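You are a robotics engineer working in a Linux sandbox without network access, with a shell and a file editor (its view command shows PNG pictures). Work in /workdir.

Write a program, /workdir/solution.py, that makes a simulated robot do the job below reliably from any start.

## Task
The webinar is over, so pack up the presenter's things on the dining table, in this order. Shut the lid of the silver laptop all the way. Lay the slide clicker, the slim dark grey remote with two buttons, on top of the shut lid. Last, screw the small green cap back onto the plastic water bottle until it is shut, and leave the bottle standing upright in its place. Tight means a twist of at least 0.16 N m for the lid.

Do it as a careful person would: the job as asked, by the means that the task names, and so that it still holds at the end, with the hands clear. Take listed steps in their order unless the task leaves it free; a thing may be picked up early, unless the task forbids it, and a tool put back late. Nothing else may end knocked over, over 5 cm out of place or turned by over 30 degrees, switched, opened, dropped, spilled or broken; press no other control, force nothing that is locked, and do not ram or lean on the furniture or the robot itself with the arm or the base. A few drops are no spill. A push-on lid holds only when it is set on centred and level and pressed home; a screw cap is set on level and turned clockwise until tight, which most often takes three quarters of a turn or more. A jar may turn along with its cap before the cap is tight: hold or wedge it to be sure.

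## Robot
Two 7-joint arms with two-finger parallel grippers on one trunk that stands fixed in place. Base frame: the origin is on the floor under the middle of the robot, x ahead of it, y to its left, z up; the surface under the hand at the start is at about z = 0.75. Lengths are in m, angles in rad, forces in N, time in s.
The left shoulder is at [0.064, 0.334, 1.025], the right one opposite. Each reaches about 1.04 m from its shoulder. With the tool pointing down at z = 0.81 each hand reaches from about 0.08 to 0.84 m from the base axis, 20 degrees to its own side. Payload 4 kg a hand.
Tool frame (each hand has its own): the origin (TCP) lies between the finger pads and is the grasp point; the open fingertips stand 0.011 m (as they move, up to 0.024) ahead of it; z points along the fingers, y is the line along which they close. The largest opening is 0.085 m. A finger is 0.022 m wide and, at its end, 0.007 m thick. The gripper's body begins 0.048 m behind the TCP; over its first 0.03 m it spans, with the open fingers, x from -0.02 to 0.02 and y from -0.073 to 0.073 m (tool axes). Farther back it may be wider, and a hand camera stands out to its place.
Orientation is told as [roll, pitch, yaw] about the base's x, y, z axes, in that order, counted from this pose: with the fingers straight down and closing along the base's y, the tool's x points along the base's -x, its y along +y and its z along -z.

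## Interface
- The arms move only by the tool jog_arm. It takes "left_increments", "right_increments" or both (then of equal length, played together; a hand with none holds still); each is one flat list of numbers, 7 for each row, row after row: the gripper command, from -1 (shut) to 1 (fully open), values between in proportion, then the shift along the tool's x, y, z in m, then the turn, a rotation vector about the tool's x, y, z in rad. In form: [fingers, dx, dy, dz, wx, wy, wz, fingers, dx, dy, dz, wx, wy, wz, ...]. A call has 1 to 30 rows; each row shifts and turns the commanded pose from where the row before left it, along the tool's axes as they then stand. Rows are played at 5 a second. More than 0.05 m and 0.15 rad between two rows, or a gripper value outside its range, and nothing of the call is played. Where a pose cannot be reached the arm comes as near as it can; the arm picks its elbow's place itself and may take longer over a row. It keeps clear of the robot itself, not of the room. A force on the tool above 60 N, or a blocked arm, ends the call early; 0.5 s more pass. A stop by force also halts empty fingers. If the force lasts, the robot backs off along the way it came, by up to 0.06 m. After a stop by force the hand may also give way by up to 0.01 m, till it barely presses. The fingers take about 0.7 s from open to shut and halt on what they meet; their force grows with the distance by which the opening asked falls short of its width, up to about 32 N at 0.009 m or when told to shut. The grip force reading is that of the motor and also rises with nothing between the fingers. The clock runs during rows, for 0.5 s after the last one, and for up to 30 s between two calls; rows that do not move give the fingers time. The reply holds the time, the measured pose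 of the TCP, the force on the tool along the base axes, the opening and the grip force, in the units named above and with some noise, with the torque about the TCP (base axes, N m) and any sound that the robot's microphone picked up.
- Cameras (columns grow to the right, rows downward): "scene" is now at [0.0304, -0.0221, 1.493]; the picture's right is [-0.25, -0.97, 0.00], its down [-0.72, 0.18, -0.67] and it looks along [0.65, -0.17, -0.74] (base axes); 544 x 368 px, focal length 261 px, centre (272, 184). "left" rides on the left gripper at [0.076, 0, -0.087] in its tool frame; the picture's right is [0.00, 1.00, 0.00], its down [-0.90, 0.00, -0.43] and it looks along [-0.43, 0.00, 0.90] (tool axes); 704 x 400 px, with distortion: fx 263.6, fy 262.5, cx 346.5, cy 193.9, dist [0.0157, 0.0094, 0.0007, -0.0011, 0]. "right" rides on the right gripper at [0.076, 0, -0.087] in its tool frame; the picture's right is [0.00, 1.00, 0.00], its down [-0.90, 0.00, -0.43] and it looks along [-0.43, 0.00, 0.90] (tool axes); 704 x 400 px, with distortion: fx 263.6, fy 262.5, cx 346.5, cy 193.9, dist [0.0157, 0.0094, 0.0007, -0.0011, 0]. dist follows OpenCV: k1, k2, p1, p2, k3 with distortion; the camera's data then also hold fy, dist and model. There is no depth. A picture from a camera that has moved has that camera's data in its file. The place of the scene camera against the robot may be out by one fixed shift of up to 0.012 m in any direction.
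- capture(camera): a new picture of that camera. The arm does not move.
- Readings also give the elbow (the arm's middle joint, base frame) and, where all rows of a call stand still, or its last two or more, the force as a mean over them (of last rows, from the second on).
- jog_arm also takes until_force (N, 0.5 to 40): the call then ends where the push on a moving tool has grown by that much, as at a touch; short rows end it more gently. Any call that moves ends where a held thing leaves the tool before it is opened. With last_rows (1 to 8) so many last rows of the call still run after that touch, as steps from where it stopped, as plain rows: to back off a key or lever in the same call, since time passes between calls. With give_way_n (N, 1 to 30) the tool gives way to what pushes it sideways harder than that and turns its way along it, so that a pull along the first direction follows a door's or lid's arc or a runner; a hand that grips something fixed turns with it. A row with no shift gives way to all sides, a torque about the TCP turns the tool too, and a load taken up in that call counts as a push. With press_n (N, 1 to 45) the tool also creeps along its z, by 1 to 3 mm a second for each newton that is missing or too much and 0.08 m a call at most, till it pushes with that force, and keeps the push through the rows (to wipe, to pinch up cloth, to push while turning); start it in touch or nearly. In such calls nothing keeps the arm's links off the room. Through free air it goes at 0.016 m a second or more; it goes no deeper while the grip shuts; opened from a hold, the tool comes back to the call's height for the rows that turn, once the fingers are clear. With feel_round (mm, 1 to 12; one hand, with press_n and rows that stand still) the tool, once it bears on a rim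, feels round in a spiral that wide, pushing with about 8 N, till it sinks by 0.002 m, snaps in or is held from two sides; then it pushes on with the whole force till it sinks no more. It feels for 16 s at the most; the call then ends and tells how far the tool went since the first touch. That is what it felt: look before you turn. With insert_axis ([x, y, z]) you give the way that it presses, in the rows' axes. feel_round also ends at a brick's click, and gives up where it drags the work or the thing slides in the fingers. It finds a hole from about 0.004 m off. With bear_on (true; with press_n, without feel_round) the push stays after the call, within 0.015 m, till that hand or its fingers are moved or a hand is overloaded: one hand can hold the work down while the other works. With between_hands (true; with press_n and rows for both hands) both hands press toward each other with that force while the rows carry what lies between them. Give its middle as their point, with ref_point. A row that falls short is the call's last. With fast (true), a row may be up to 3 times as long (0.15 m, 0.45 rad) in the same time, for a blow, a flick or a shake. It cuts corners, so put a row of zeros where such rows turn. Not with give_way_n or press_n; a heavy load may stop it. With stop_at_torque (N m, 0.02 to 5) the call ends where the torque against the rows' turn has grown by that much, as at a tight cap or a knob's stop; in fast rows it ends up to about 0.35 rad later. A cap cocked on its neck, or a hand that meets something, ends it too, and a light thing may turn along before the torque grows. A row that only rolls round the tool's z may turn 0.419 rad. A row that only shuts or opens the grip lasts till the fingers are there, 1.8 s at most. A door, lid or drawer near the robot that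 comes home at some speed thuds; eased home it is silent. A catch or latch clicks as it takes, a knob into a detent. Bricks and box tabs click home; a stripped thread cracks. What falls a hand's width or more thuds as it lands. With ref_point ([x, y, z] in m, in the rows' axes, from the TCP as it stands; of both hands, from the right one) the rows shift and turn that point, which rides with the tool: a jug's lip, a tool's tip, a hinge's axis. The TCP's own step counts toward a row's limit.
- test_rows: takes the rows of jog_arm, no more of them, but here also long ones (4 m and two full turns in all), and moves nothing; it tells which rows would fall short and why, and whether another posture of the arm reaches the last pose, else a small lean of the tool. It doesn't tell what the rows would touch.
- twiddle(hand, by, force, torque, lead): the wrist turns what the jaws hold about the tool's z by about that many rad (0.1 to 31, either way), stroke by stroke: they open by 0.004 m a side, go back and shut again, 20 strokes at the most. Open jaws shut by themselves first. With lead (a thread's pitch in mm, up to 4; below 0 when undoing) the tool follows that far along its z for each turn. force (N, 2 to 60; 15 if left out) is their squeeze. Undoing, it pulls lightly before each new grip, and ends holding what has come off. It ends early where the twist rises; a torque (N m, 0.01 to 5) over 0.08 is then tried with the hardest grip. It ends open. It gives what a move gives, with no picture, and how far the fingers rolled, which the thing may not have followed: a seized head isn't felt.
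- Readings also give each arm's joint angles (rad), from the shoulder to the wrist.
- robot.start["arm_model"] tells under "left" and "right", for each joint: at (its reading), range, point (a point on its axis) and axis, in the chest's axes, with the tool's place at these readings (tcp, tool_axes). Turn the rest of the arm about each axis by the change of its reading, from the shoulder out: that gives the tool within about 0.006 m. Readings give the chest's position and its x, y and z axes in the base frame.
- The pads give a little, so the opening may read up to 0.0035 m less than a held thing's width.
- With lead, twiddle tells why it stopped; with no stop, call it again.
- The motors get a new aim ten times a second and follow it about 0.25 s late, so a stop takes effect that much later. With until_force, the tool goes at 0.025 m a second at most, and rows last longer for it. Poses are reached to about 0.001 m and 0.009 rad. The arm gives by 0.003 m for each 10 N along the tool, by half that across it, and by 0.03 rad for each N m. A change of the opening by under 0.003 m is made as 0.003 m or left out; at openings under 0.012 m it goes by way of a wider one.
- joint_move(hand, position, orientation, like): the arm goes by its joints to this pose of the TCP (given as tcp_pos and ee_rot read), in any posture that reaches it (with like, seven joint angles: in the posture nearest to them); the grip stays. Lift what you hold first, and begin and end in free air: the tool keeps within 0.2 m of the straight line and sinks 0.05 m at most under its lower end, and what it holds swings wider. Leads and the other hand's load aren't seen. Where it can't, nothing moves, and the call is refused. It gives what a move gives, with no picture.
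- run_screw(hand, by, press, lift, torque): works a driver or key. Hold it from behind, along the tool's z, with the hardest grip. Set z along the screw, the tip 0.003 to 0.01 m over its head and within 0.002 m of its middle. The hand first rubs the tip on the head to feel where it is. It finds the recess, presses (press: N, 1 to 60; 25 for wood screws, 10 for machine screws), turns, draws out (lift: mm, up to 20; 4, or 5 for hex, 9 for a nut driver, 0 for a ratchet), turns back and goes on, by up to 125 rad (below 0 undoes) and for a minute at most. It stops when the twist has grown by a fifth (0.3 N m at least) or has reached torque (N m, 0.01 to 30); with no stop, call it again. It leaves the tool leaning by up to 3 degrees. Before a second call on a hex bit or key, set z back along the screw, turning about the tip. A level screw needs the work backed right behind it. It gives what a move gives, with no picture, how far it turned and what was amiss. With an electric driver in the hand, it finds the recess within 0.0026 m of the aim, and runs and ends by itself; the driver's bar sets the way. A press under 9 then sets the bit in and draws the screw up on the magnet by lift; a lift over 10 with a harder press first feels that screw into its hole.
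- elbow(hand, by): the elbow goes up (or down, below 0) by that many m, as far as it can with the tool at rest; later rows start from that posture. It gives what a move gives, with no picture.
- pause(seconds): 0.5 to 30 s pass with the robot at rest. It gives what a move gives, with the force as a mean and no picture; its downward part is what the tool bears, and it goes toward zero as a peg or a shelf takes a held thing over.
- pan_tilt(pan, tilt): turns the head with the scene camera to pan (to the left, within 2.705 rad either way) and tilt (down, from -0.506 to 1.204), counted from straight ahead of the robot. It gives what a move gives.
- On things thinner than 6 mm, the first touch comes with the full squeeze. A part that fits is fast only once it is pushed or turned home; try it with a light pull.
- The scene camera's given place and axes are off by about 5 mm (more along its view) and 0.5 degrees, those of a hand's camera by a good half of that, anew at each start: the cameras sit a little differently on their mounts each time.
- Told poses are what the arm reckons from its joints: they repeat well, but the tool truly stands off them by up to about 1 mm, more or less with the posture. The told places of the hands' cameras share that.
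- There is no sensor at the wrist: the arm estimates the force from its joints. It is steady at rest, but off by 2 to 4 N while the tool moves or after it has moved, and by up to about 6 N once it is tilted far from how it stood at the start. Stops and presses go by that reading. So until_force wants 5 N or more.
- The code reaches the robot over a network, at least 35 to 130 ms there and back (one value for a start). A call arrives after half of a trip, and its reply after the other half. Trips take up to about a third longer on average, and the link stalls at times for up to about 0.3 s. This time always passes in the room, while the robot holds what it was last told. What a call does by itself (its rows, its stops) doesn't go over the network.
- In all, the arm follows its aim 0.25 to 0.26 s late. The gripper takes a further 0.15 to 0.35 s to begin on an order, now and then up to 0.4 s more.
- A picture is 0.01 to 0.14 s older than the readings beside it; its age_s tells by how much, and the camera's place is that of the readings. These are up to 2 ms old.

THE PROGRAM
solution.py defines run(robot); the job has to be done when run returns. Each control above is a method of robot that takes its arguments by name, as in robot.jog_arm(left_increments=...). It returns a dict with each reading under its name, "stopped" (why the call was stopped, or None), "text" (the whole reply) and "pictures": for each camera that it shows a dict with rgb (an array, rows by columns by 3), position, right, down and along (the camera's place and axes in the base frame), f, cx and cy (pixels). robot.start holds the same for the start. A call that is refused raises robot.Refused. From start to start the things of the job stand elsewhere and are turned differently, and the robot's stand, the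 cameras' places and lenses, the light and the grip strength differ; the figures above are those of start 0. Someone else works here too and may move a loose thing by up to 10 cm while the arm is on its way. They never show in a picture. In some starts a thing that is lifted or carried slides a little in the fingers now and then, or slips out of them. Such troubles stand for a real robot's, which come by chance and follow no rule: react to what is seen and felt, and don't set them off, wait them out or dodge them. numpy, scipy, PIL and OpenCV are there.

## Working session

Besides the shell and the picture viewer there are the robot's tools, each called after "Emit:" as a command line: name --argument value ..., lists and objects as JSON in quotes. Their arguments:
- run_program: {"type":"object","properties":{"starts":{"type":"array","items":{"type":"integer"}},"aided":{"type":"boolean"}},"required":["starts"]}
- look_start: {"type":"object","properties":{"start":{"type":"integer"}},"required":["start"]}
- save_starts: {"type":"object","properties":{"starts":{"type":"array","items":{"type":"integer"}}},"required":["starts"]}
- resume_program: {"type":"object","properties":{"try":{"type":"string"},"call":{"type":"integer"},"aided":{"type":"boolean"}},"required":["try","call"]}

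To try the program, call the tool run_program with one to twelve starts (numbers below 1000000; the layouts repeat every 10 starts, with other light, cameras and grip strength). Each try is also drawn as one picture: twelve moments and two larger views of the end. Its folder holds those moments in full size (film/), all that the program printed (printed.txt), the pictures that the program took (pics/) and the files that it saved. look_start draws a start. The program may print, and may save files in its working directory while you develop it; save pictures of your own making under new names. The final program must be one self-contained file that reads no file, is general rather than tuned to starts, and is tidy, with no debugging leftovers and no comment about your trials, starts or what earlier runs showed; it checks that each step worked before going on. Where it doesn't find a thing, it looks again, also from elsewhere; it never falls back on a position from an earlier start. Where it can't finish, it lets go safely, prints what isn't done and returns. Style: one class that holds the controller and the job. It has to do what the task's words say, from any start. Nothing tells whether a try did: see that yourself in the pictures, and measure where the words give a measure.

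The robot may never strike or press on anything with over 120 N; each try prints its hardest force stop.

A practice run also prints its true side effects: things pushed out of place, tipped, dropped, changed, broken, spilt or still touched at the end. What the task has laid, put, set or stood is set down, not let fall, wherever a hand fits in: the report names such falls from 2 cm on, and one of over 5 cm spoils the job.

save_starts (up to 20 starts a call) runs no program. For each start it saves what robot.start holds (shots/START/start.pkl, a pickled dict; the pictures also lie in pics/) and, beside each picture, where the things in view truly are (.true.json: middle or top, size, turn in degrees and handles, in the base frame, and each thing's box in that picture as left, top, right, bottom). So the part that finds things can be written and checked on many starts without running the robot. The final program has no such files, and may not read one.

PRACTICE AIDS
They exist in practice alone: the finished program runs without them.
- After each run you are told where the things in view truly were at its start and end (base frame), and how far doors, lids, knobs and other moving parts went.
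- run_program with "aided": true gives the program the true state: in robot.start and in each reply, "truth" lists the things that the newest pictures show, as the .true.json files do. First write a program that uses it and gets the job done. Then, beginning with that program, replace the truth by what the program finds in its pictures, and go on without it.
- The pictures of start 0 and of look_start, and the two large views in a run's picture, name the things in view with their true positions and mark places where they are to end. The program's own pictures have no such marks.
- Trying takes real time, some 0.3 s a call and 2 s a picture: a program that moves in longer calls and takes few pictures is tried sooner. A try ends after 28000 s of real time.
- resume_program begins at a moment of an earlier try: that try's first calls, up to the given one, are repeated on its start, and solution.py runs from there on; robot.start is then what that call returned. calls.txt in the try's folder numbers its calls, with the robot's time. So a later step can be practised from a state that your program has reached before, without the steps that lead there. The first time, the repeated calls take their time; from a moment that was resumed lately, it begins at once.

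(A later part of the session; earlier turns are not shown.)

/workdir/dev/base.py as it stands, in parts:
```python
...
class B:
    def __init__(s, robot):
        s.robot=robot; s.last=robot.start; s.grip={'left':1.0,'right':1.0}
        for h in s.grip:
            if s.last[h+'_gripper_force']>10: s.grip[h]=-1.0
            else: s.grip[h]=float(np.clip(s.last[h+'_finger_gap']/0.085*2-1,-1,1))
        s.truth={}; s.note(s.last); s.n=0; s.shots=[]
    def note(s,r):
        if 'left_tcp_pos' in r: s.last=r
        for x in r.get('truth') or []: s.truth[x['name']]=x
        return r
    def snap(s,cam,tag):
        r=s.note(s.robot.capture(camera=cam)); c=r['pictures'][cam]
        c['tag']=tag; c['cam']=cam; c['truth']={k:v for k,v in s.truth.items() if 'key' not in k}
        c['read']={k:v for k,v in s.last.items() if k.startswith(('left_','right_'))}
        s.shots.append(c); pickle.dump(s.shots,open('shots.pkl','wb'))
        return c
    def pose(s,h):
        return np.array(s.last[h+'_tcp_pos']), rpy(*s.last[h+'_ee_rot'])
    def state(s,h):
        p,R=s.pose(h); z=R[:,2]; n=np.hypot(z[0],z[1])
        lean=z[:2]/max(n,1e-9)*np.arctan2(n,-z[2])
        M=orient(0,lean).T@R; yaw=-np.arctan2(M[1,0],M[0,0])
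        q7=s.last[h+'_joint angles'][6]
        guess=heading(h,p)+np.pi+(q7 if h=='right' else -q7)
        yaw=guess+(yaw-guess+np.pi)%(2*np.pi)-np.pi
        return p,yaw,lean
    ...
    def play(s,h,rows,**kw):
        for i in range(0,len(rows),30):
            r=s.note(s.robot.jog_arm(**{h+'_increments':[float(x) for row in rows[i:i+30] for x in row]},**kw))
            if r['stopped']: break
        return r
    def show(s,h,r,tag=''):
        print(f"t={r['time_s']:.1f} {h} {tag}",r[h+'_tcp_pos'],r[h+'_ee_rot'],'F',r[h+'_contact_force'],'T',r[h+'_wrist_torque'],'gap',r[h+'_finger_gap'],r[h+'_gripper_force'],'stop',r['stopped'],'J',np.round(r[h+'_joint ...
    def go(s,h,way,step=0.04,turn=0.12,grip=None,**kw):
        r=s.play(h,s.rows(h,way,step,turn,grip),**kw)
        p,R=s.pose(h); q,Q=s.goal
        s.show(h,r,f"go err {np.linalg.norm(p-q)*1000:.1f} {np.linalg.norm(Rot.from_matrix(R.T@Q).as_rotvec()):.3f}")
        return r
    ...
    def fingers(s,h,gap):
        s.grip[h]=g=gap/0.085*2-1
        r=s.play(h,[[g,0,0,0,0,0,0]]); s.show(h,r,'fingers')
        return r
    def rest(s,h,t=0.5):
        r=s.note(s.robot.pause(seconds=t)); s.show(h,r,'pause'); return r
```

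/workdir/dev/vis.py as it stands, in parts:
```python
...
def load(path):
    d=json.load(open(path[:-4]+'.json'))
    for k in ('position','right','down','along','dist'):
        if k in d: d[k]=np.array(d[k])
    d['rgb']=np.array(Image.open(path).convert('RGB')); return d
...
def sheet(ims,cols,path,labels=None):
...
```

```bash
cd /workdir; cut -c1-260 runs/003_start0/printed.txt | head -60; ls runs/003_start0
```

```text
t=1.6 right go err 0.9 0.005 [0.4201, -0.3009, 1.1998] [0.004, 0.0, -0.447] F [-1.5, 2.0, 0.1] T [-0.43, -0.05, 0.08] gap 0.0851 0.1 stop None J [0.32, 0.12, 0.3, 1.24, -0.04, 1.78, 2.66] []
t=4.2 left go err 0.5 0.006 [0.4699, 0.2696, 1.2198] [-0.004, 0.0, 0.346] F [0.6, 2.1, -0.6] T [-0.28, -0.09, 0.0] gap 0.0851 0.1 stop None J [0.26, 0.28, 0.19, 0.97, -0.06, 1.89, 2.7] []
t=7.8 left go err 2.7 0.007 [0.4964, -0.0433, 1.127] [0.001, -0.001, 1.063] F [-2.0, -0.4, -0.7] T [0.2, -0.36, -0.05] gap 0.0 25.6 stop None J [0.78, 0.71, 0.26, 0.56, -0.17, 1.88, 1.44] []
t=9.9 left go err 1.0 0.006 [0.4948, -0.0462, 0.9937] [-0.004, 0.002, 1.056] F [-0.9, 0.7, 0.0] T [-0.01, 0.07, 0.11] gap 0.0 25.5 stop None J [0.83, 0.68, 0.25, 1.06, -0.16, 1.42, 1.48] []
t=13.3 left go err 1.6 0.003 [0.5806, 0.1059, 0.9708] [-0.002, 0.0, 1.057] F [0.4, 3.0, -0.2] T [-0.33, 0.1, 0.18] gap 0.0 25.2 stop None J [0.54, 0.67, 0.26, 1.15, -0.17, 1.34, 1.79] []
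lid 60.1 [0.668, 0.099, 0.758]
t=14.4 left pause [0.5806, 0.106, 0.9707] [0.0, 0.0, 1.057] F [0.5, 2.9, -0.4] T [-0.34, 0.14, 0.2] gap 0.0 25.9 stop None J [0.54, 0.67, 0.26, 1.15, -0.17, 1.34, 1.79] []
t=16.4 left go err 0.8 0.002 [0.6196, 0.1762, 0.8984] [0.0, 0.002, 1.057] F [-0.1, 1.8, 0.2] T [-0.28, -0.22, 0.13] gap 0.0 25.9 stop None J [0.4, 0.77, 0.26, 1.21, -0.19, 1.19, 1.95] []
lid 30.0 [0.668, 0.099, 0.758]
t=17.6 left pause [0.6197, 0.1757, 0.8991] [-0.002, 0.0, 1.057] F [-0.4, 2.0, 0.4] T [-0.34, -0.26, 0.12] gap 0.0 25.8 stop None J [0.4, 0.76, 0.26, 1.21, -0.19, 1.19, 1.95] []
t=19.6 left go err 1.1 0.003 [0.6328, 0.2009, 0.8328] [0.0, 0.002, 1.057] F [0.0, 1.3, -0.2] T [-0.05, 0.14, 0.18] gap 0.0 22.3 stop None J [0.34, 0.86, 0.23, 1.26, -0.2, 1.05, 2.0] []
lid 10.2 [0.668, 0.099, 0.758]
t=20.8 left pause [0.633, 0.2007, 0.8329] [0.0, 0.0, 1.057] F [0.2, 1.4, -0.8] T [-0.03, 0.13, 0.17] gap 0.0 25.6 stop None J [0.34, 0.86, 0.23, 1.26, -0.2, 1.05, 2.0] []
t=22.8 left go err 0.8 0.000 [0.6354, 0.2027, 0.8125] [0.0, 0.0, 1.057] F [1.2, 1.7, 1.6] T [-0.16, 0.06, 0.17] gap 0.0 21.9 stop None J [0.33, 0.88, 0.22, 1.27, -0.2, 1.01, 2.01] []
lid 4.5 [0.668, 0.099, 0.758]
t=24.0 left pause [0.6355, 0.2027, 0.8124] [0.0, 0.0, 1.057] F [1.3, 1.7, 1.0] T [-0.23, 0.07, 0.2] gap 0.0 26.1 stop None J [0.33, 0.88, 0.22, 1.27, -0.2, 1.01, 2.01] []
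t=27.3 left go err 10.7 0.000 [0.6349, 0.2039, 0.7967] [0.0, 0.0, 1.057] F [0.0, 2.6, 0.9] T [-0.25, 0.17, -0.01] gap 0.0 22.0 stop stopped in row 13 (left hand): the force on the tool changed by as much as was asked; the commanded pose now lies on the row's l
t=28.4 left pause [0.6353, 0.2037, 0.7967] [0.0, 0.0, 1.057] F [0.6, 2.4, 0.0] T [-0.24, 0.18, 0.0] gap 0.0 21.9 stop None J [0.33, 0.91, 0.23, 1.28, -0.22, 0.98, 2.02] []
lid {'name': 'laptop lid', 'centre': [0.665, 0.093, 0.77], 'handles': [[0.726, 0.203, 0.77]], 'moves': 'turns', 'axis': [0.87, -0.49, 0.0], 'pivot': [0.611, -0.004, 0.763], 'now': -0.0, 'shut_open': [0.0, 105.0]} [0.668, 0.099, 0.758]
t=31.7 left go err 1.9 0.004 [0.5349, 0.155, 1.0954] [0.003, 0.0, 0.403] F [0.4, 1.8, -2.2] T [-0.38, 0.14, 0.15] gap 0.0851 0.0 stop None J [0.42, 0.47, 0.12, 1.08, -0.05, 1.59, 2.42] []
lid {'name': 'laptop lid', 'centre': [0.665, 0.093, 0.77], 'handles': [[0.726, 0.203, 0.77]], 'moves': 'turns', 'axis': [0.87, -0.49, 0.0], 'pivot': [0.611, -0.004, 0.763], 'now': -0.0, 'shut_open': [0.0, 105.0]} [0.668, 0.099, 0.758]
t=34.7 right go err 1.4 0.003 [0.3212, -0.5194, 1.1998] [0.002, 0.002, -1.197] F [-0.8, 0.6, -0.5] T [-0.23, -0.05, 0.08] gap 0.0851 0.0 stop None J [-0.05, 0.02, 0.61, 1.35, -0.02, 1.78, 2.6] []
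t=38.2 left go err 46.0 0.145 [0.3505, -0.2538, 1.0556] [-0.003, 0.0, 1.757] F [0.5, 1.2, -0.1] T [-0.25, 0.16, -0.07] gap 0.0851 0.0 stop None J [1.11, 1.07, 0.26, 0.04, -0.25, 2.03, 0.28] ['left hand out of reach, approached as far as the arm can: row 12 (ro
t=40.2 left go err 1.1 0.003 [0.3324, -0.2958, 0.8709] [-0.001, 0.002, 1.904] F [0.9, 3.2, -1.9] T [-0.38, 0.13, 0.05] gap 0.06 0.0 stop None J [1.24, 1.08, 0.28, 0.64, -0.25, 1.44, 0.17] []
{'name': 'slide clicker', 'centre': [0.333, -0.296, 0.759], 'size': [0.105, 0.034, 0.018], 'yaw': -71.0, 'tilt': 0, 'foot_top_z': [0.75, 0.768]}
t=42.2 left go err 5.8 0.009 [0.3347, -0.2966, 0.7805] [-0.009, 0.005, 1.904] F [2.6, 2.2, 1.3] T [-0.3, 0.39, 0.22] gap 0.0612 0.3 stop None J [1.25, 1.16, 0.3, 0.76, -0.28, 1.25, 0.2] []
t=44.5 left fingers [0.3329, -0.2958, 0.7757] [-0.002, 0.002, 1.902] F [0.8, 1.8, -0.6] T [-0.13, 0.2, 0.12] gap 0.0 25.8 stop None J [1.25, 1.17, 0.29, 0.76, -0.28, 1.24, 0.2] []
t=46.2 left go err 0.7 0.000 [0.3333, -0.2963, 0.8606] [-0.002, 0.002, 1.902] F [0.7, 1.8, -2.2] T [-0.28, -0.09, 0.0] gap 0.0 25.7 stop None J [1.24, 1.09, 0.29, 0.65, -0.26, 1.42, 0.18] []
{'name': 'slide clicker', 'centre': [0.323, -0.23, 0.759], 'size': [0.105, 0.034, 0.018], 'yaw': -76.0, 'tilt': 0, 'foot_top_z': [0.75, 0.768]}
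t=48.5 left go err 545.4 0.665 [0.3327, -0.2953, 0.9919] [-0.002, 0.004, 1.902] F [0.4, 0.6, -1.5] T [0.02, -0.05, -0.12] gap 0.0 25.7 stop None J [1.17, 1.16, 0.32, 0.04, -0.31, 1.94, 0.09] ['left hand out of reach, approached as far as the arm can: row 4 (ro
{'name': 'slide clicker', 'centre': [0.323, -0.23, 0.759], 'size': [0.105, 0.034, 0.018], 'yaw': -76.0, 'tilt': 0, 'foot_top_z': [0.75, 0.768]}
t=89.7 left go err 19.9 0.004 [0.6624, 0.0838, 0.7966] [0.0, 0.007, 1.901] F [-0.7, 1.1, -1.1] T [-0.08, -0.18, 0.14] gap 0.0 25.5 stop stopped in row 4 (left hand): the force on the tool changed by as much as was asked; the commanded pose now lies on the row'
t=90.8 left pause [0.6624, 0.0841, 0.7966] [0.0, 0.007, 1.901] F [-0.7, 1.2, -1.3] T [-0.13, -0.18, 0.15] gap 0.0 21.3 stop None J [0.49, 1.05, 0.27, 0.96, -0.26, 1.15, 0.99] []
t=92.6 left fingers [0.6625, 0.0838, 0.7957] [0.0, 0.007, 1.901] F [-0.3, 1.0, -1.3] T [-0.23, -0.08, -0.06] gap 0.06 0.0 stop None J [0.49, 1.05, 0.27, 0.96, -0.26, 1.15, 0.99] []
t=94.0 left go err 1.1 0.003 [0.6672, 0.0994, 0.9507] [-0.002, 0.007, 1.903] F [-0.5, 2.8, -1.2] T [-0.36, -0.04, 0.13] gap 0.06 0.0 stop None J [0.44, 0.92, 0.26, 0.73, -0.21, 1.51, 0.97] []
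{'name': 'slide clicker', 'centre': [0.323, -0.23, 0.759], 'size': [0.105, 0.034, 0.018], 'yaw': -76.0, 'tilt': 0, 'foot_top_z': [0.75, 0.768]}
t=96.5 left go err 1.4 0.004 [0.4513, 0.3005, 1.1004] [-0.007, 0.009, 1.501] F [2.6, 1.6, -1.7] T [-0.12, 0.34, 0.02] gap 0.0851 0.2 stop None J [0.26, 0.18, 0.24, 1.48, -0.05, 1.47, 1.63] []
t=99.4 right go err 2.4 0.003 [0.4188, -0.2521, 1.1503] [0.005, 0.002, -0.499] F [-2.0, 2.2, -1.1] T [-0.27, -0.24, 0.13] gap 0.0851 0.0 stop None J [0.35, 0.12, 0.16, 1.4, -0.02, 1.62, 2.46] []
t=102.7 right go err 0.9 0.000 [0.4005, -0.1997, 0.8507] [0.005, 0.002, -0.418] F [-1.8, 1.4, -1.2] T [-0.22, -0.25, 0.15] gap 0.0605 0.0 stop None J [0.42, 0.42, 0.08, 2.07, -0.06, 0.66, 2.42] []
{'name': 'lid', 'centre': [0.4, -0.2, 0.756], 'size': [0.032, 0.032, 0.013], 'yaw': 0.0, 'tilt': 0, 'foot_top_z': [0.75, 0.763]}
t=103.8 right go err 0.9 0.002 [0.4003, -0.2004, 0.7893] [0.003, 0.002, -0.418] F [-0.9, 1.6, 0.7] T [-0.33, 0.03, 0.12] gap 0.0423 0.1 stop None J [0.42, 0.56, 0.08, 2.12, -0.1, 0.46, 2.47] []
t=106.8 right go err 12.3 0.000 [0.4009, -0.1998, 0.7723] [0.003, 0.002, -0.418] F [-3.3, 1.9, 1.6] T [-0.26, -0.48, 0.14] gap 0.0423 0.0 stop stopped in row 12 (right hand): the force on the tool changed by as much as was asked; the commanded pose now lies on
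t=107.8 right pause [0.401, -0.1999, 0.7724] [0.005, 0.0, -0.418] F [-3.1, 1.5, 1.1] T [-0.25, -0.48, 0.14] gap 0.0423 0.2 stop None J [0.4, 0.61, 0.06, 2.13, -0.1, 0.4, 2.46] []
t=108.6 right go err 0.9 0.002 [0.4001, -0.1999, 0.7753] [0.005, 0.002, -0.417] F [-2.9, 1.4, 0.1] T [-0.21, -0.47, 0.07] gap 0.0423 0.0 stop None J [0.4, 0.6, 0.06, 2.13, -0.1, 0.41, 2.46] []
t=110.2 right fingers [0.4004, -0.1999, 0.7754] [0.005, 0.002, -0.419] F [-3.1, 1.3, -0.1] T [-0.2, -0.49, 0.06] gap 0.0313 31.5 stop None J [0.4, 0.6, 0.06, 2.13, -0.1, 0.41, 2.46] []
t=112.6 right go err 1.3 0.001 [0.3995, -0.1988, 1.0801] [0.005, 0.002, -0.419] F [-1.2, 2.1, 1.1] T [-0.27, -0.13, 0.14] gap 0.0313 31.8 stop None J [0.44, 0.13, 0.09, 1.61, -0.02, 1.4, 2.38] []
{'name': 'lid', 'centre': [0.4, -0.198, 1.061], 'size': [0.032, 0.032, 0.013], 'yaw': 0.0, 'tilt': 0, 'foot_top_z': [1.055, 1.068]}
t=114.8 right go err 1.1 0.006 [0.4209, -0.4004, 1.1004] [0.002, 0.0, -1.15] F [0.0, 2.2, -0.1] T [-0.32, -0.05, 0.02] gap 0.0313 32.2 stop None J [0.11, 0.13, 0.35, 1.55, -0.04, 1.47, 2.24] []
t=119.9 left go err 1.1 0.003 [0.5502, -0.3248, 0.8749] [0.005, 1.372, 2.22] F [1.6, 3.7, -2.1] T [-0.37, -0.36, -0.67] gap 0.0851 0.1 stop None J [0.43, 1.36, -0.92, 1.56, -0.01, -0.92, 0.92] []
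t=122.6 left go err 0.7 0.002 [0.6255, -0.4274, 0.8502] [0.005, 1.37, 2.219] F [2.0, 3.9, -1.0] T [-0.46, -0.08, -0.65] gap 0.0851 0.0 stop None J [0.62, 1.51, -0.88, 0.95, -0.02, -0.55, 0.92] []
t=124.3 left fingers [0.6258, -0.427, 0.8502] [0.017, 1.37, 2.232] F [2.0, 4.2, -1.4] T [-0.61, -0.04, -0.66] gap 0.0628 18.7 stop None J [0.62, 1.51, -0.88, 0.95, -0.02, -0.55, 0.92] []
{'name': 'water bottle', 'centre': [0.626, -0.427, 0.856], 'size': [0.064, 0.064, 0.213], 'yaw': -166.0, 'tilt': 0, 'foot_top_z': [0.75, 0.963]}
t=126.8 right go err 1.3 0.008 [0.6265, -0.4273, 1.0588] [-0.004, -0.002, -2.225] F [-2.1, 0.5, -0.2] T [-0.12, -0.34, -0.08] gap 0.0313 32.3 stop None J [0.06, 0.7, 0.58, 0.87, -0.36, 1.66, 1.29] []
t=127.9 right go err 0.3 0.006 [0.626, -0.4268, 1.0198] [0.0, 0.002, -2.223] F [-1.4, 1.2, -1.5] T [-0.04, -0.28, 0.09] gap 0.0313 31.7 stop None J [0.08, 0.7, 0.57, 1.0, -0.36, 1.52, 1.31] []
t=131.5 right go err 0.6 0.005 [0.626, -0.427, 1.0206] [0.005, 0.0, -0.649] F [-1.5, -0.2, -1.3] T [-0.09, -0.08, -0.04] gap 0.0313 31.4 stop None J [-0.07, 0.67, 0.23, 0.99, -0.15, 1.49, 2.75] []
{'name': 'lid', 'centre': [0.626, -0.427, 1.002], 'size': [0.032, 0.032, 0.013], 'yaw': -13.0, 'tilt': 0, 'foot_top_z': [0.995, 1.008]} {'name': 'water bottle', 'centre': [0.626, -0.427, 0.857], 'size': [0.064, 0.064, 0.213], 'yaw': -166.0, 'tilt': 0, 'foot_to
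calls.txt
film
film.png
pics
printed.txt
shots.pkl
solution.py
```

View /workdir/runs/003_start0/film.png

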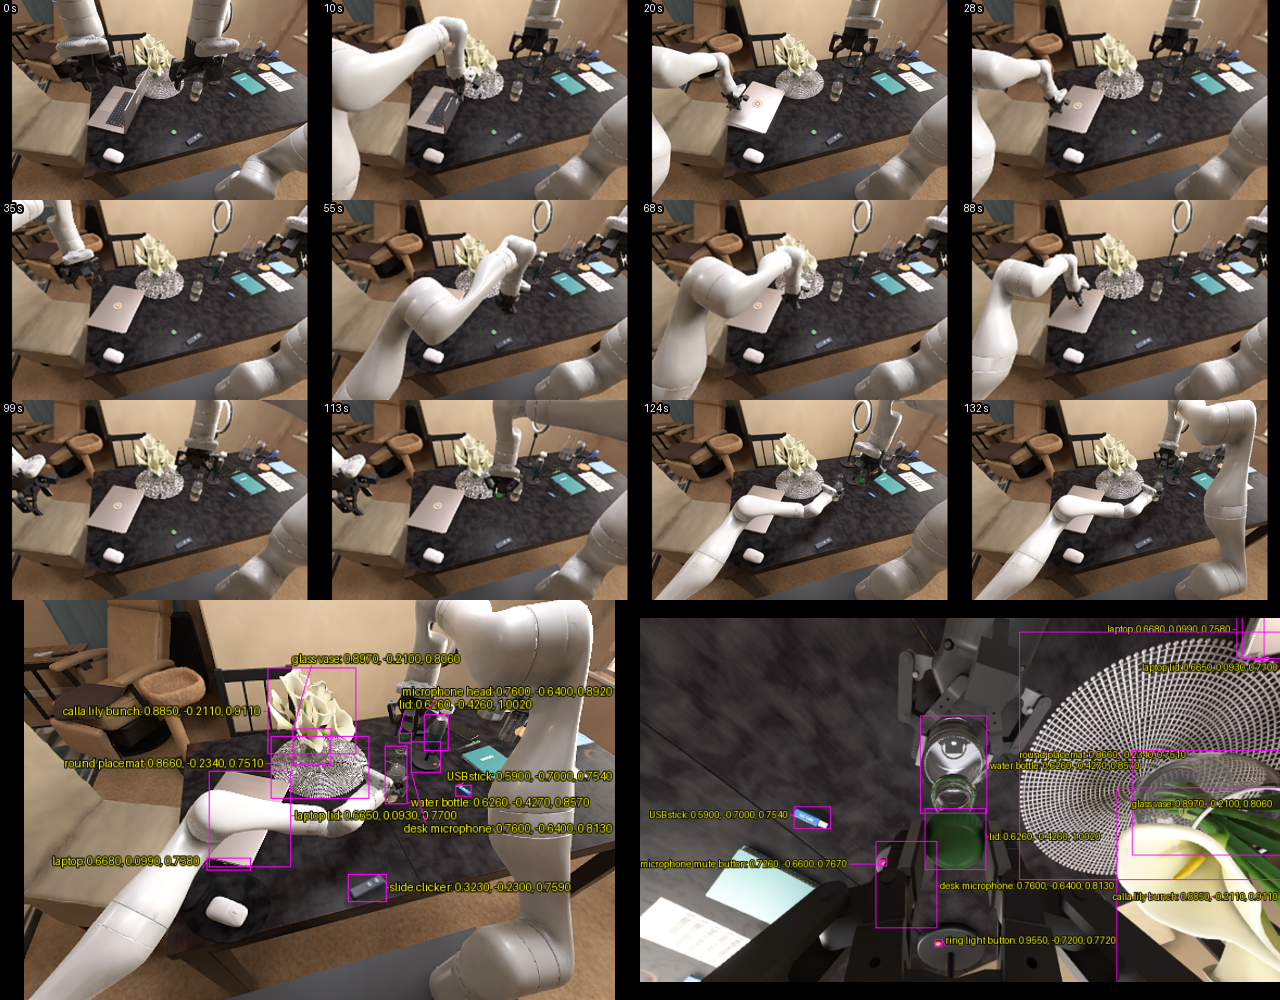

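```bash
cd /workdir; cat > dev/show.py <<'EOF'
import sys; sys.path.insert(0,'/workdir/dev')
from vis import *
S=pickle.load(open(sys.argv[1]+'/shots.pkl','rb'))
tags=sys.argv[2].split(',')
sel=[(i,c) for i,c in enumerate(S) if c['tag'] in tags or str(i) in tags]
print([(i,c['cam'],c['tag']) for i,c in enumerate(S)])
sheet([c['rgb'].copy() for i,c in sel],int(sys.argv[3]) if len(sys.argv)>3 else 2,'/workdir/v/a.png',[f"{i} {c['cam']} {c['tag']}" for i,c in sel])
EOF
python3 dev/show.py runs/003_start0 overlid,closed,clicker_near,clicker_held,cap_near,cap_held; grep -o 'stop stopped.*' runs/003_start0/printed.txt | head -1;  grep -o "left hand out of reach.*" runs/003_start0/printed.txt | head -2
```

```text
[(0, 'right', 'survey'), (1, 'left', 'survey'), (2, 'scene', 'survey'), (3, 'left', 'overlid'), (4, 'scene', 'closing'), (5, 'scene', 'closing'), (6, 'scene', 'closing'), (7, 'scene', 'closing'), (8, 'scene', 'closing'), (9, 'left', 'closed'), (10, 'left', 'clicker_high'), (11, 'left', 'clicker_near'), (12, 'left', 'clicker_held'), (13, 'left', 'clicker_lift'), (14, 'left', 'clicker_over'), (15, 'left', 'clicker_laid'), (16, 'right', 'survey2'), (17, 'right', 'cap_near'), (18, 'right', 'cap_down'), (19, 'right', 'cap_held'), (20, 'right', 'cap_lift'), (21, 'left', 'bottle_pre'), (22, 'scene', 'bottle_pre'), (23, 'left', 'bottle_in'), (24, 'scene', 'bottle_held'), (25, 'right', 'neck'), (26, 'right', 'neck'), (27, 'right', 'neck')]
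stop stopped in row 13 (left hand): the force on the tool changed by as much as was asked; the commanded pose now lies on the row's line, as far along as the tool got J [0.33, 0.91, 0.23, 1.28, -0.22, 0.98, 2.02] ["stopped in row 13 (left hand): the force on the tool changed by as much as was asked; the commanded pose now lies on the row's line, as far along as the tool got"]
left hand out of reach, approached as far as the arm can: row 12 (row 12: joint 4, 6 at its end (1 is at the shoulder); short by 0.009 m and 0.017 rad)']
left hand out of reach, approached as far as the arm can: row 4 (row 4: joint 4 at its end (1 is at the shoulder); short by 0.028 m and 0.0 rad)']
```

View /workdir/v/a.png

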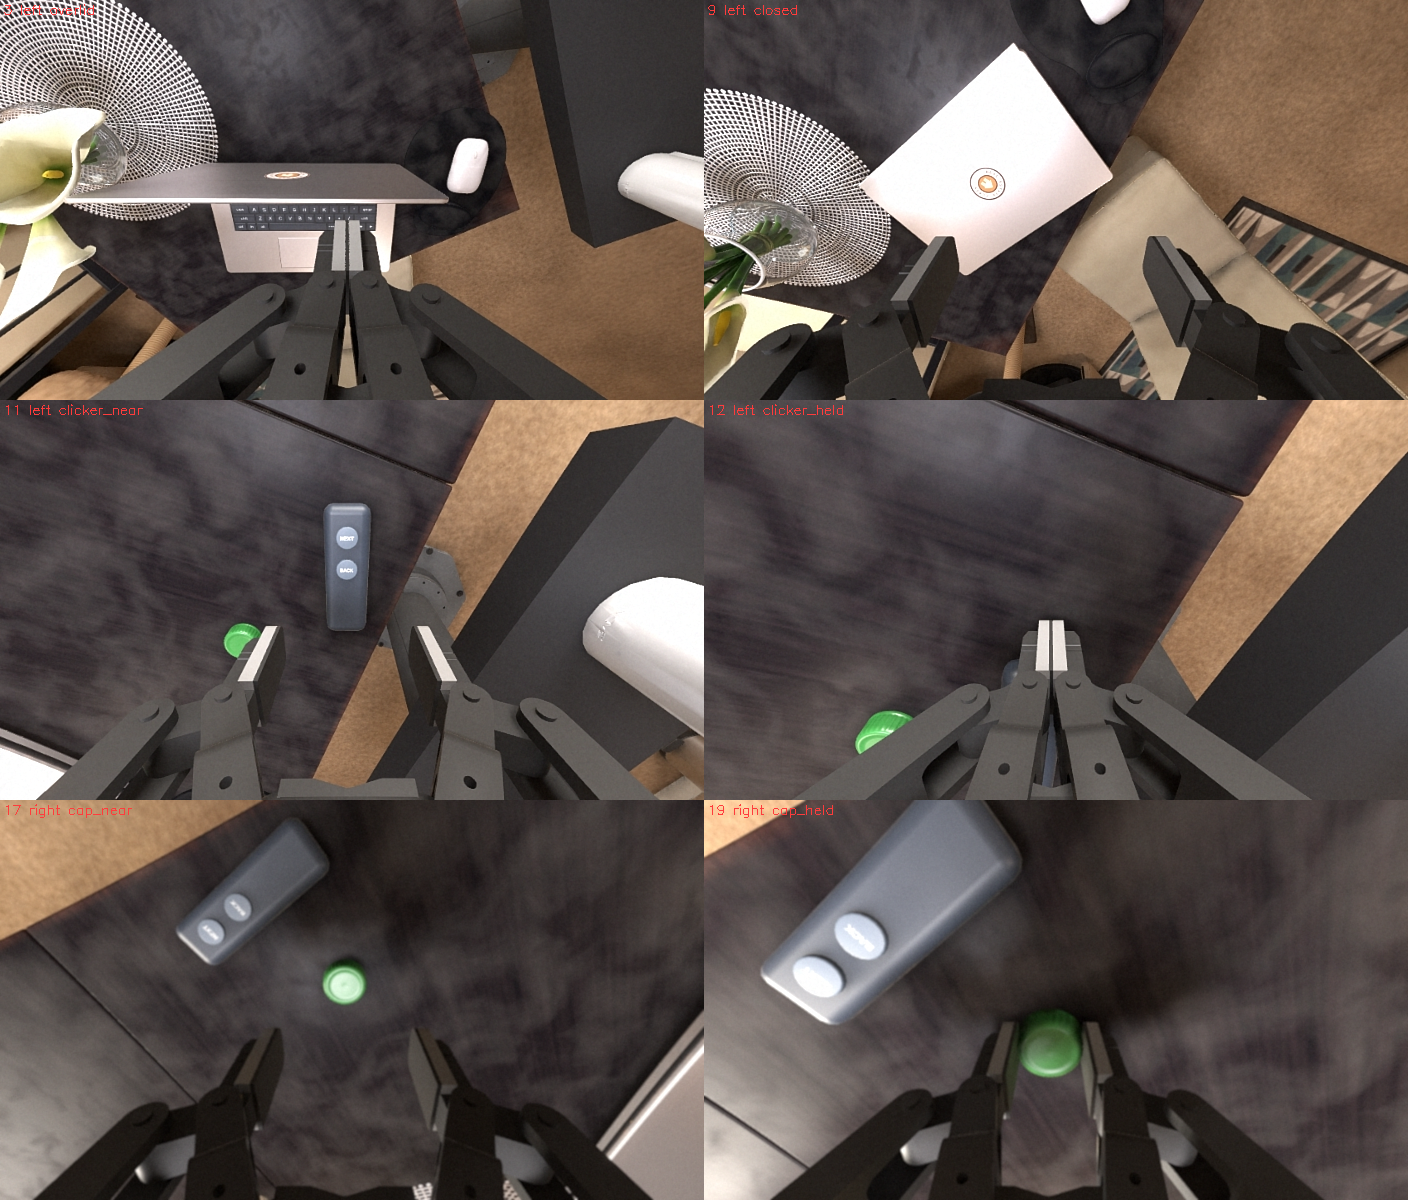

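```bash
cd /workdir; python3 dev/show.py runs/003_start0 16,21,23,25,26,27 >/dev/null; sed -n 20,32p runs/003_start0/calls.txt; tail -3 runs/003_start0/calls.txt
```

```text
20 24.0 s pause
21 27.3 s jog_arm
22 28.4 s pause
23 28.5 s capture
24 31.7 s jog_arm
25 31.9 s capture
26 34.7 s jog_arm
27 38.2 s jog_arm
28 38.3 s capture
29 40.2 s jog_arm
30 40.3 s capture
31 42.2 s jog_arm
32 44.5 s jog_arm
74 128.0 s capture
75 131.5 s jog_arm
76 131.6 s capture
```

View /workdir/v/a.png

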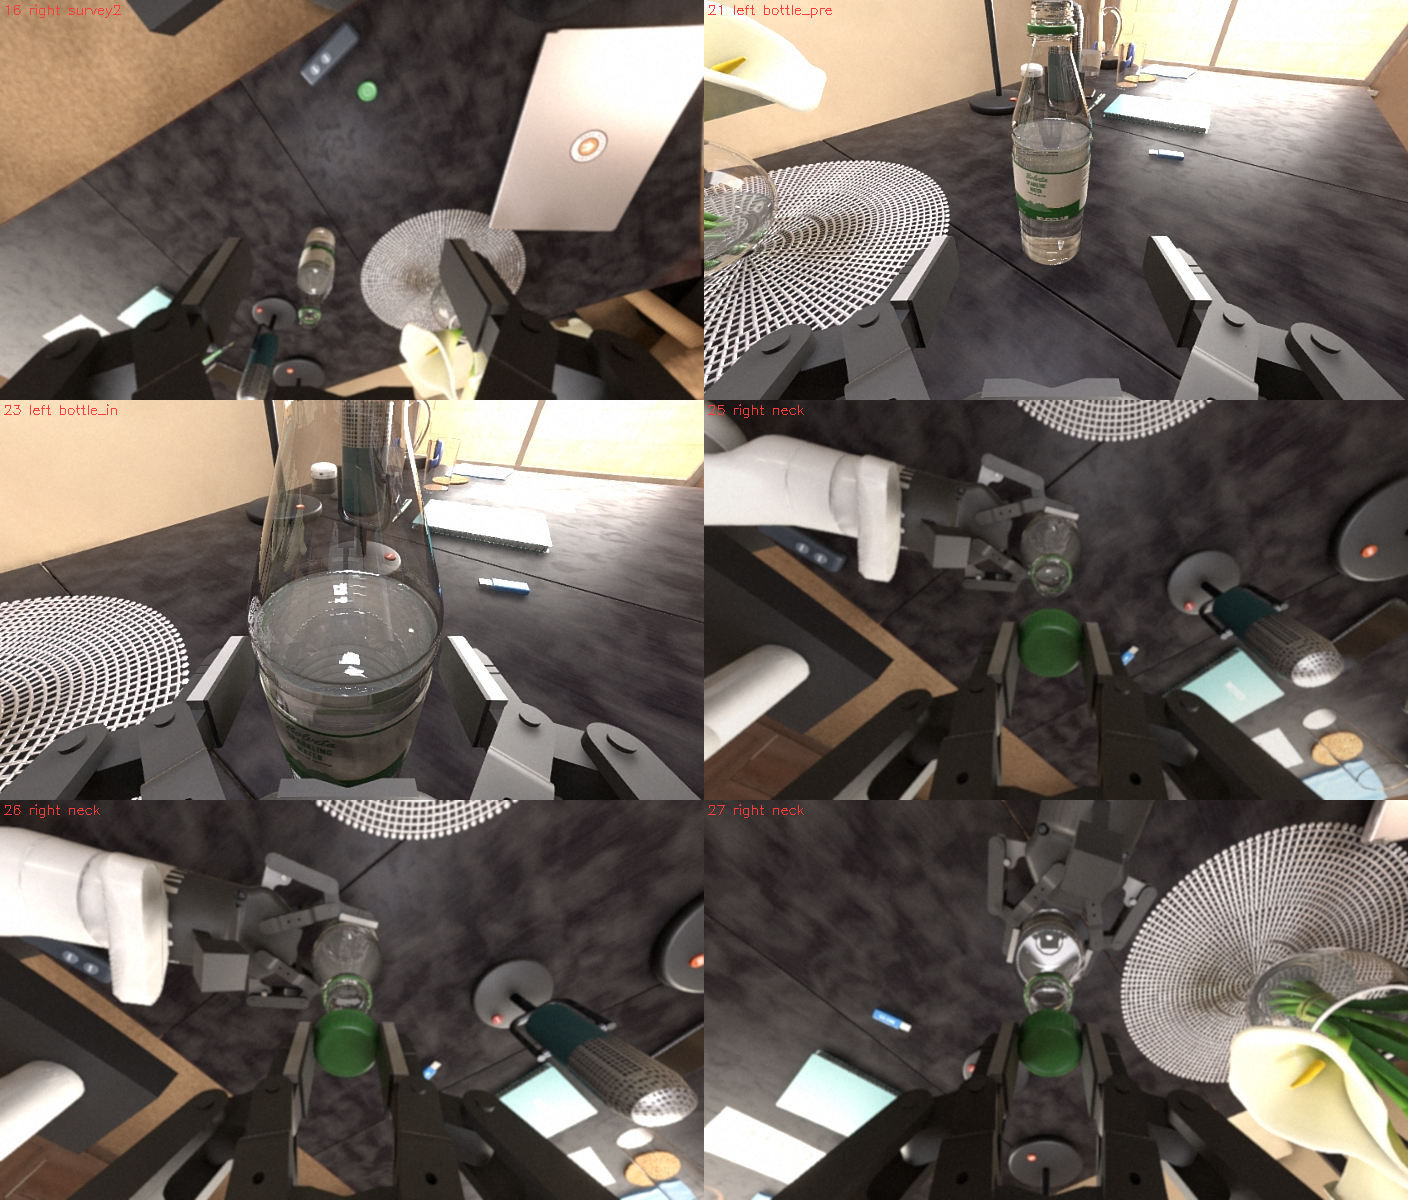

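```bash
cd /workdir; cat > dev/e3.py <<'EOF'
def run(robot):
    b=B(robot); b.grip={'left':0.060/0.085*2-1,'right':-1}
    b.note(robot.pause(seconds=0.5)); h='right'
    p,yaw,_=b.state(h); print(p,yaw)
    b.go(h,[((p[0],p[1],0.995),)],step=0.01); b.rest(h)
    b.go(h,[((p[0],p[1],0.965),)],step=0.001,until_force=6); b.rest(h)
    b.snap('right','seat'); print(b.truth['lid'],b.truth['water bottle'])
    for k in range(7):
        r=b.play(h,[[-1,0,0,0,0,0,0.1]]*8,press_n=6,stop_at_torque=0.25); b.show(h,r,'turn'); print('  left T',r['left_wrist_torque'])
        b.snap('right','turn'); print(b.truth['lid'],b.truth['water bottle']['yaw'])
        if r['stopped']: break
    b.rest(h); print(b.last['text'])
    b.fingers(h,0.06); p,_=b.pose(h)
    b.go(h,[(p+0.08*UP,)]); b.snap('right','done')
    b.fingers('left',0.085); p,R=b.pose('left'); b.go('left',[(p-0.15*R[:,2],)],step=0.02); b.snap('left','done'); print(b.truth['lid'],b.truth['water bottle'])
EOF
sed -i 's/        s.robot=robot; s.last=robot.start;/        s.robot=robot; s.last=robot.start if "left_tcp_pos" in robot.start else robot.pause(seconds=0.5);/' dev/base.py
cat dev/base.py dev/e3.py > solution.py
```

```text
(no output)
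```

Emit:
resume_program --try "runs/003_start0" --call 75 --aided true

```text
start 0: the program ran to its end; ended at 162 s after 25 calls; force stops 0; side effects: none; picture: runs/004_start0/film.png
truly, at the start (base frame, m): laptop lid middle [0.595, -0.029, 0.872], turned to 101.5 degrees (shut 0.0, open 105.0); slide clicker middle [0.333, -0.296, 0.759], turned -71.0 degrees; laptop middle [0.667, 0.099, 0.759], turned 151.0 degrees; water bottle middle [0.626, -0.427, 0.856], turned -165.0 degrees; left mouse button middle [0.345, 0.109, 0.771], slid to -0.0 (shut 0.0, open 0.001); clicker back button middle [0.335, -0.302, 0.768], slid to -0.0 (shut 0.0, open 0.002); right mouse button middle [0.319, 0.126, 0.771], slid to -0.0 (shut 0.0, open 0.001); lid middle [0.4, -0.2, 0.756], turned 0.0 degrees; clicker next button middle [0.343, -0.324, 0.768], slid to -0.0 (shut 0.0, open 0.002); computer mouse middle [0.346, 0.139, 0.768], turned 146.0 degrees
truly, at the end (base frame, m): laptop lid middle [0.665, 0.093, 0.77], turned to -0.0 degrees (shut 0.0, open 105.0); slide clicker middle [0.323, -0.23, 0.759], turned -76.0 degrees; laptop middle [0.668, 0.099, 0.758], turned 151.0 degrees; water bottle middle [0.626, -0.427, 0.856], turned -166.0 degrees; lid middle [0.626, -0.427, 0.96], turned 92.0 degrees; clicker next button middle [0.33, -0.259, 0.768], slid to -0.0 (shut 0.0, open 0.002); clicker back button middle [0.325, -0.236, 0.768], slid to -0.0 (shut 0.0, open 0.002); microphone head middle [0.76, -0.64, 0.892], turned to 0.0 degrees (shut 0.0, open 60.0); round placemat middle [0.866, -0.234, 0.751], turned 0.0 degrees; calla lily bunch middle [0.885, -0.211, 0.911], turned 0.0 degrees; glass vase middle [0.897, -0.21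, 0.806], turned 0.0 degrees; desk microphone middle [0.76, -0.64, 0.813], turned 0.0 degrees; USB stick middle [0.59, -0.7, 0.754], turned 20.0 degrees
truly, parts that move: laptop lid turns from 0 (shut) to 105 (open) degrees: 101.5 at the start, -0 to 101.5 on the way, -0 at the end; left mouse button slides from 0 (shut) to 1 (open) mm: -0 at the start, -0 to -0 on the way, -0 at the end; clicker back button slides from 0 (shut) to 2 (open) mm: -0 at the start, -0 to -0 on the way, -0 at the end; right mouse button slides from 0 (shut) to 1 (open) mm: -0 at the start, -0 to -0 on the way, -0 at the end; clicker next button slides from 0 (shut) to 2 (open) mm: -0 at the start, -0 to -0 on the way, -0 at the end; f10 key slides from 0 (shut) to 2 (open) mm: -0 at the start, -0 to -0 on the way, -0 at the end; quieter key slides from 0 (shut) to 2 (open) mm: -0 at the start, -0 to -0 on the way, -0 at the end; f9 key slides from 0 (shut) to 2 (open) mm: -0 at the start, -0 to -0 on the way, -0 at the end
w 6 (right hand): the torque grew by the amount asked; the commanded pose is now the measured one J [0.28, 0.84, 1.05, 1.11, -0.7, 1.54, -1.35] ['stopped in row 6 (right hand): the torque grew by the amount asked; the commanded pose is now the measured one']
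  left T [-0.2, -0.21, -0.45]
{'name': 'lid', 'centre': [0.626, -0.427, 0.96], 'size': [0.032, 0.032, 0.013], 'yaw': 93.0, 'tilt': 0, 'foot_top_z': [0.954, 0.967]} -165.0
t=156.0 right pause [0.626, -0.4275, 0.9788] [-0.002, 0.002, 1.183] F [-2.3, 1.2, -0.2] T [-0.13, -0.26, -0.03] gap 0.0313 31.4 stop None J [0.28, 0.84, 1.05, 1.11, -0.7, 1.54, -1.35] []
time_s: 156.0
left_tcp_pos: [0.6259, -0.4268, 0.8501]
left_ee_rot: [0.009, 1.37, 2.227]
left_contact_force: [3.1, 3.4, -0.2]
left_mean force: [3.02, 3.5, -0.39]
left_wrist_torque: [-0.21, -0.23, -0.44]
left_finger_gap: 0.0628
left_gripper_force: 19.2
left_joint angles: [0.625, 1.504, -0.88, 0.953, -0.031, -0.553, 0.922]
left_elbow: [0.4049, 0.091, 1.058]
right_tcp_pos: [0.626, -0.4275, 0.9788]
right_ee_rot: [-0.002, 0.002, 1.183]
right_contact_force: [-2.3, 1.2, -0.2]
right_mean force: [-2.21, 1.15, -0.07]
right_wrist_torque: [-0.13, -0.26, -0.03]
right_finger_gap: 0.0313
right_gripper_force: 31.4
right_joint angles: [0.281, 0.836, 1.054, 1.112, -0.7, 1.538, -1.346]
right_elbow: [0.3662, -0.2499, 1.3028]
chest position: [0.0, -0.0001, 1.0249]
chest axes: [[1.0, 0.0, 0.0], [0.0, 1.0, 0.0], [0.0, 0.0, 1.0]]
head pan, tilt: [-0.25, 0.84]
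t=157.4 right fingers [0.626, -0.4275, 0.9788] [-0.002, 0.002, 1.183] F [-2.4, 1.3, -0.3] T [-0.14, -0.31, 0.12] gap 0.06 0.0 stop None J [0.28, 0.84, 1.05, 1.11, -0.7, 1.54, -1.35] []
t=158.6 right go err 0.8 0.000 [0.6257, -0.4282, 1.0587] [-0.002, 0.002, 1.183] F [-1.2, 1.2, -1.1] T [0.03, -0.25, 0.14] gap 0.06 0.0 stop None J [0.22, 0.78, 1.05, 0.89, -0.67, 1.74, -1.42] []
t=160.1 left fingers [0.6259, -0.4268, 0.85] [0.012, 1.37, 2.227] F [3.0, 3.0, -0.5] T [-0.27, -0.28, -0.59] gap 0.0851 0.1 stop None J [0.62, 1.5, -0.88, 0.95, -0.02, -0.55, 0.92] []
t=162.3 left go err 0.9 0.000 [0.538, -0.3086, 0.8805] [0.012, 1.37, 2.227] F [1.4, 2.3, -1.2] T [-0.4, -0.41, -0.56] gap 0.0851 0.1 stop None J [0.42, 1.33, -0.9, 1.64, -0.02, -0.97, 0.89] []
{'name': 'lid', 'centre': [0.626, -0.427, 0.96], 'size': [0.032, 0.032, 0.013], 'yaw': 92.0, 'tilt': 0, 'foot_top_z': [0.954, 0.967]} {'name': 'water bottle', 'centre': [0.626, -0.427, 0.856], 'size': [0.064, 0.064, 0.213], 'yaw': -166.0, 'tilt': 0, 'foot_top_z': [0.75, 0.963]}
```

```bash
cd /workdir; cut -c1-215 runs/004_start0/printed.txt | head -28; python3 dev/show.py runs/004_start0 0,3,done
```

```text
[ 0.6258 -0.4268  1.0209] 5.632185307179586
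t=133.8 right go err 0.6 0.002 [0.626, -0.4268, 0.9944] [0.005, 0.0, -0.651] F [-0.5, 0.1, -1.0] T [-0.11, 0.07, 0.06] gap 0.0313 31.6 stop None J [-0.07, 0.68, 0.22, 1.06, -0.15, 1.42, 2.76] []
t=134.9 right pause [0.626, -0.4268, 0.9948] [0.007, 0.0, -0.651] F [-0.2, 0.2, -1.1] T [-0.13, 0.12, 0.06] gap 0.0313 31.7 stop None J [-0.07, 0.68, 0.22, 1.06, -0.15, 1.42, 2.76] []
t=139.1 right go err 16.9 0.002 [0.6257, -0.4272, 0.9819] [0.007, 0.0, -0.653] F [-1.5, 1.1, -1.7] T [-0.29, -0.15, 0.05] gap 0.0313 32.0 stop stopped in row 18 (right hand): the force on the tool changed by as much
t=140.2 right pause [0.6257, -0.4273, 0.9819] [0.007, 0.0, -0.653] F [-1.6, 1.4, -1.8] T [-0.31, -0.16, 0.05] gap 0.0313 30.9 stop None J [-0.07, 0.68, 0.22, 1.09, -0.14, 1.38, 2.76] []
{'name': 'lid', 'centre': [0.626, -0.427, 0.963], 'size': [0.032, 0.032, 0.013], 'yaw': -13.0, 'tilt': 0, 'foot_top_z': [0.956, 0.97]} {'name': 'water bottle', 'centre': [0.626, -0.427, 0.856], 'size': [0.064, 0.064
t=143.0 right turn [0.6261, -0.427, 0.9814] [0.007, 0.0, -1.452] F [-2.4, 0.5, 4.3] T [-0.01, -0.19, 0.0] gap 0.0313 31.7 stop None J [0.01, 0.69, 0.37, 1.1, -0.24, 1.39, 2.02] []
  left T [-0.41, 0.08, -0.72]
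{'name': 'lid', 'centre': [0.626, -0.427, 0.962], 'size': [0.032, 0.032, 0.013], 'yaw': -59.0, 'tilt': 0, 'foot_top_z': [0.956, 0.969]} -166.0
t=146.1 right turn [0.6263, -0.4272, 0.9809] [0.002, 0.003, -2.253] F [-3.2, 0.1, 5.5] T [0.12, 0.03, 0.14] gap 0.0313 31.8 stop None J [0.08, 0.71, 0.53, 1.1, -0.34, 1.41, 1.28] []
  left T [-0.45, -0.13, -0.95]
{'name': 'lid', 'centre': [0.626, -0.427, 0.962], 'size': [0.032, 0.032, 0.013], 'yaw': -105.0, 'tilt': 0, 'foot_top_z': [0.955, 0.968]} -166.0
t=148.3 right turn [0.6264, -0.4274, 0.9804] [-0.005, 0.005, -3.045] F [-1.6, -0.6, 5.9] T [0.2, 0.22, 0.0] gap 0.0313 31.6 stop None J [0.14, 0.74, 0.68, 1.1, -0.45, 1.44, 0.56] []
  left T [-0.43, -0.15, -0.97]
{'name': 'lid', 'centre': [0.626, -0.427, 0.961], 'size': [0.032, 0.032, 0.013], 'yaw': -150.0, 'tilt': 0, 'foot_top_z': [0.955, 0.968]} -166.0
t=150.7 right turn [0.6263, -0.4276, 0.9798] [-0.009, 0.003, 2.437] F [-2.5, 1.5, 6.1] T [-0.3, -0.45, 0.04] gap 0.0313 32.1 stop None J [0.2, 0.77, 0.83, 1.11, -0.55, 1.46, -0.18] []
  left T [-0.33, -0.04, -0.77]
{'name': 'lid', 'centre': [0.626, -0.427, 0.961], 'size': [0.032, 0.032, 0.013], 'yaw': 164.0, 'tilt': 0, 'foot_top_z': [0.954, 0.968]} -166.0
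t=152.9 right turn [0.626, -0.4275, 0.9793] [-0.007, 0.005, 1.635] F [-0.5, 0.0, 4.7] T [-0.01, -0.02, 0.04] gap 0.0313 31.7 stop None J [0.26, 0.81, 0.98, 1.12, -0.65, 1.5, -0.92] []
  left T [-0.18, -0.18, -0.62]
{'name': 'lid', 'centre': [0.626, -0.427, 0.96], 'size': [0.032, 0.032, 0.013], 'yaw': 119.0, 'tilt': 0, 'foot_top_z': [0.954, 0.967]} -166.0
t=154.8 right turn [0.626, -0.4275, 0.9788] [-0.002, 0.002, 1.183] F [-2.3, 0.9, 0.0] T [-0.14, -0.26, -0.02] gap 0.0313 31.7 stop stopped in row 6 (right hand): the torque grew by the amount asked; the commanded po
  left T [-0.2, -0.21, -0.45]
{'name': 'lid', 'centre': [0.626, -0.427, 0.96], 'size': [0.032, 0.032, 0.013], 'yaw': 93.0, 'tilt': 0, 'foot_top_z': [0.954, 0.967]} -165.0
t=156.0 right pause [0.626, -0.4275, 0.9788] [-0.002, 0.002, 1.183] F [-2.3, 1.2, -0.2] T [-0.13, -0.26, -0.03] gap 0.0313 31.4 stop None J [0.28, 0.84, 1.05, 1.11, -0.7, 1.54, -1.35] []
time_s: 156.0
left_tcp_pos: [0.6259, -0.4268, 0.8501]
left_ee_rot: [0.009, 1.37, 2.227]
[(0, 'right', 'seat'), (1, 'right', 'turn'), (2, 'right', 'turn'), (3, 'right', 'turn'), (4, 'right', 'turn'), (5, 'right', 'turn'), (6, 'right', 'turn'), (7, 'right', 'done'), (8, 'left', 'done')]
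```

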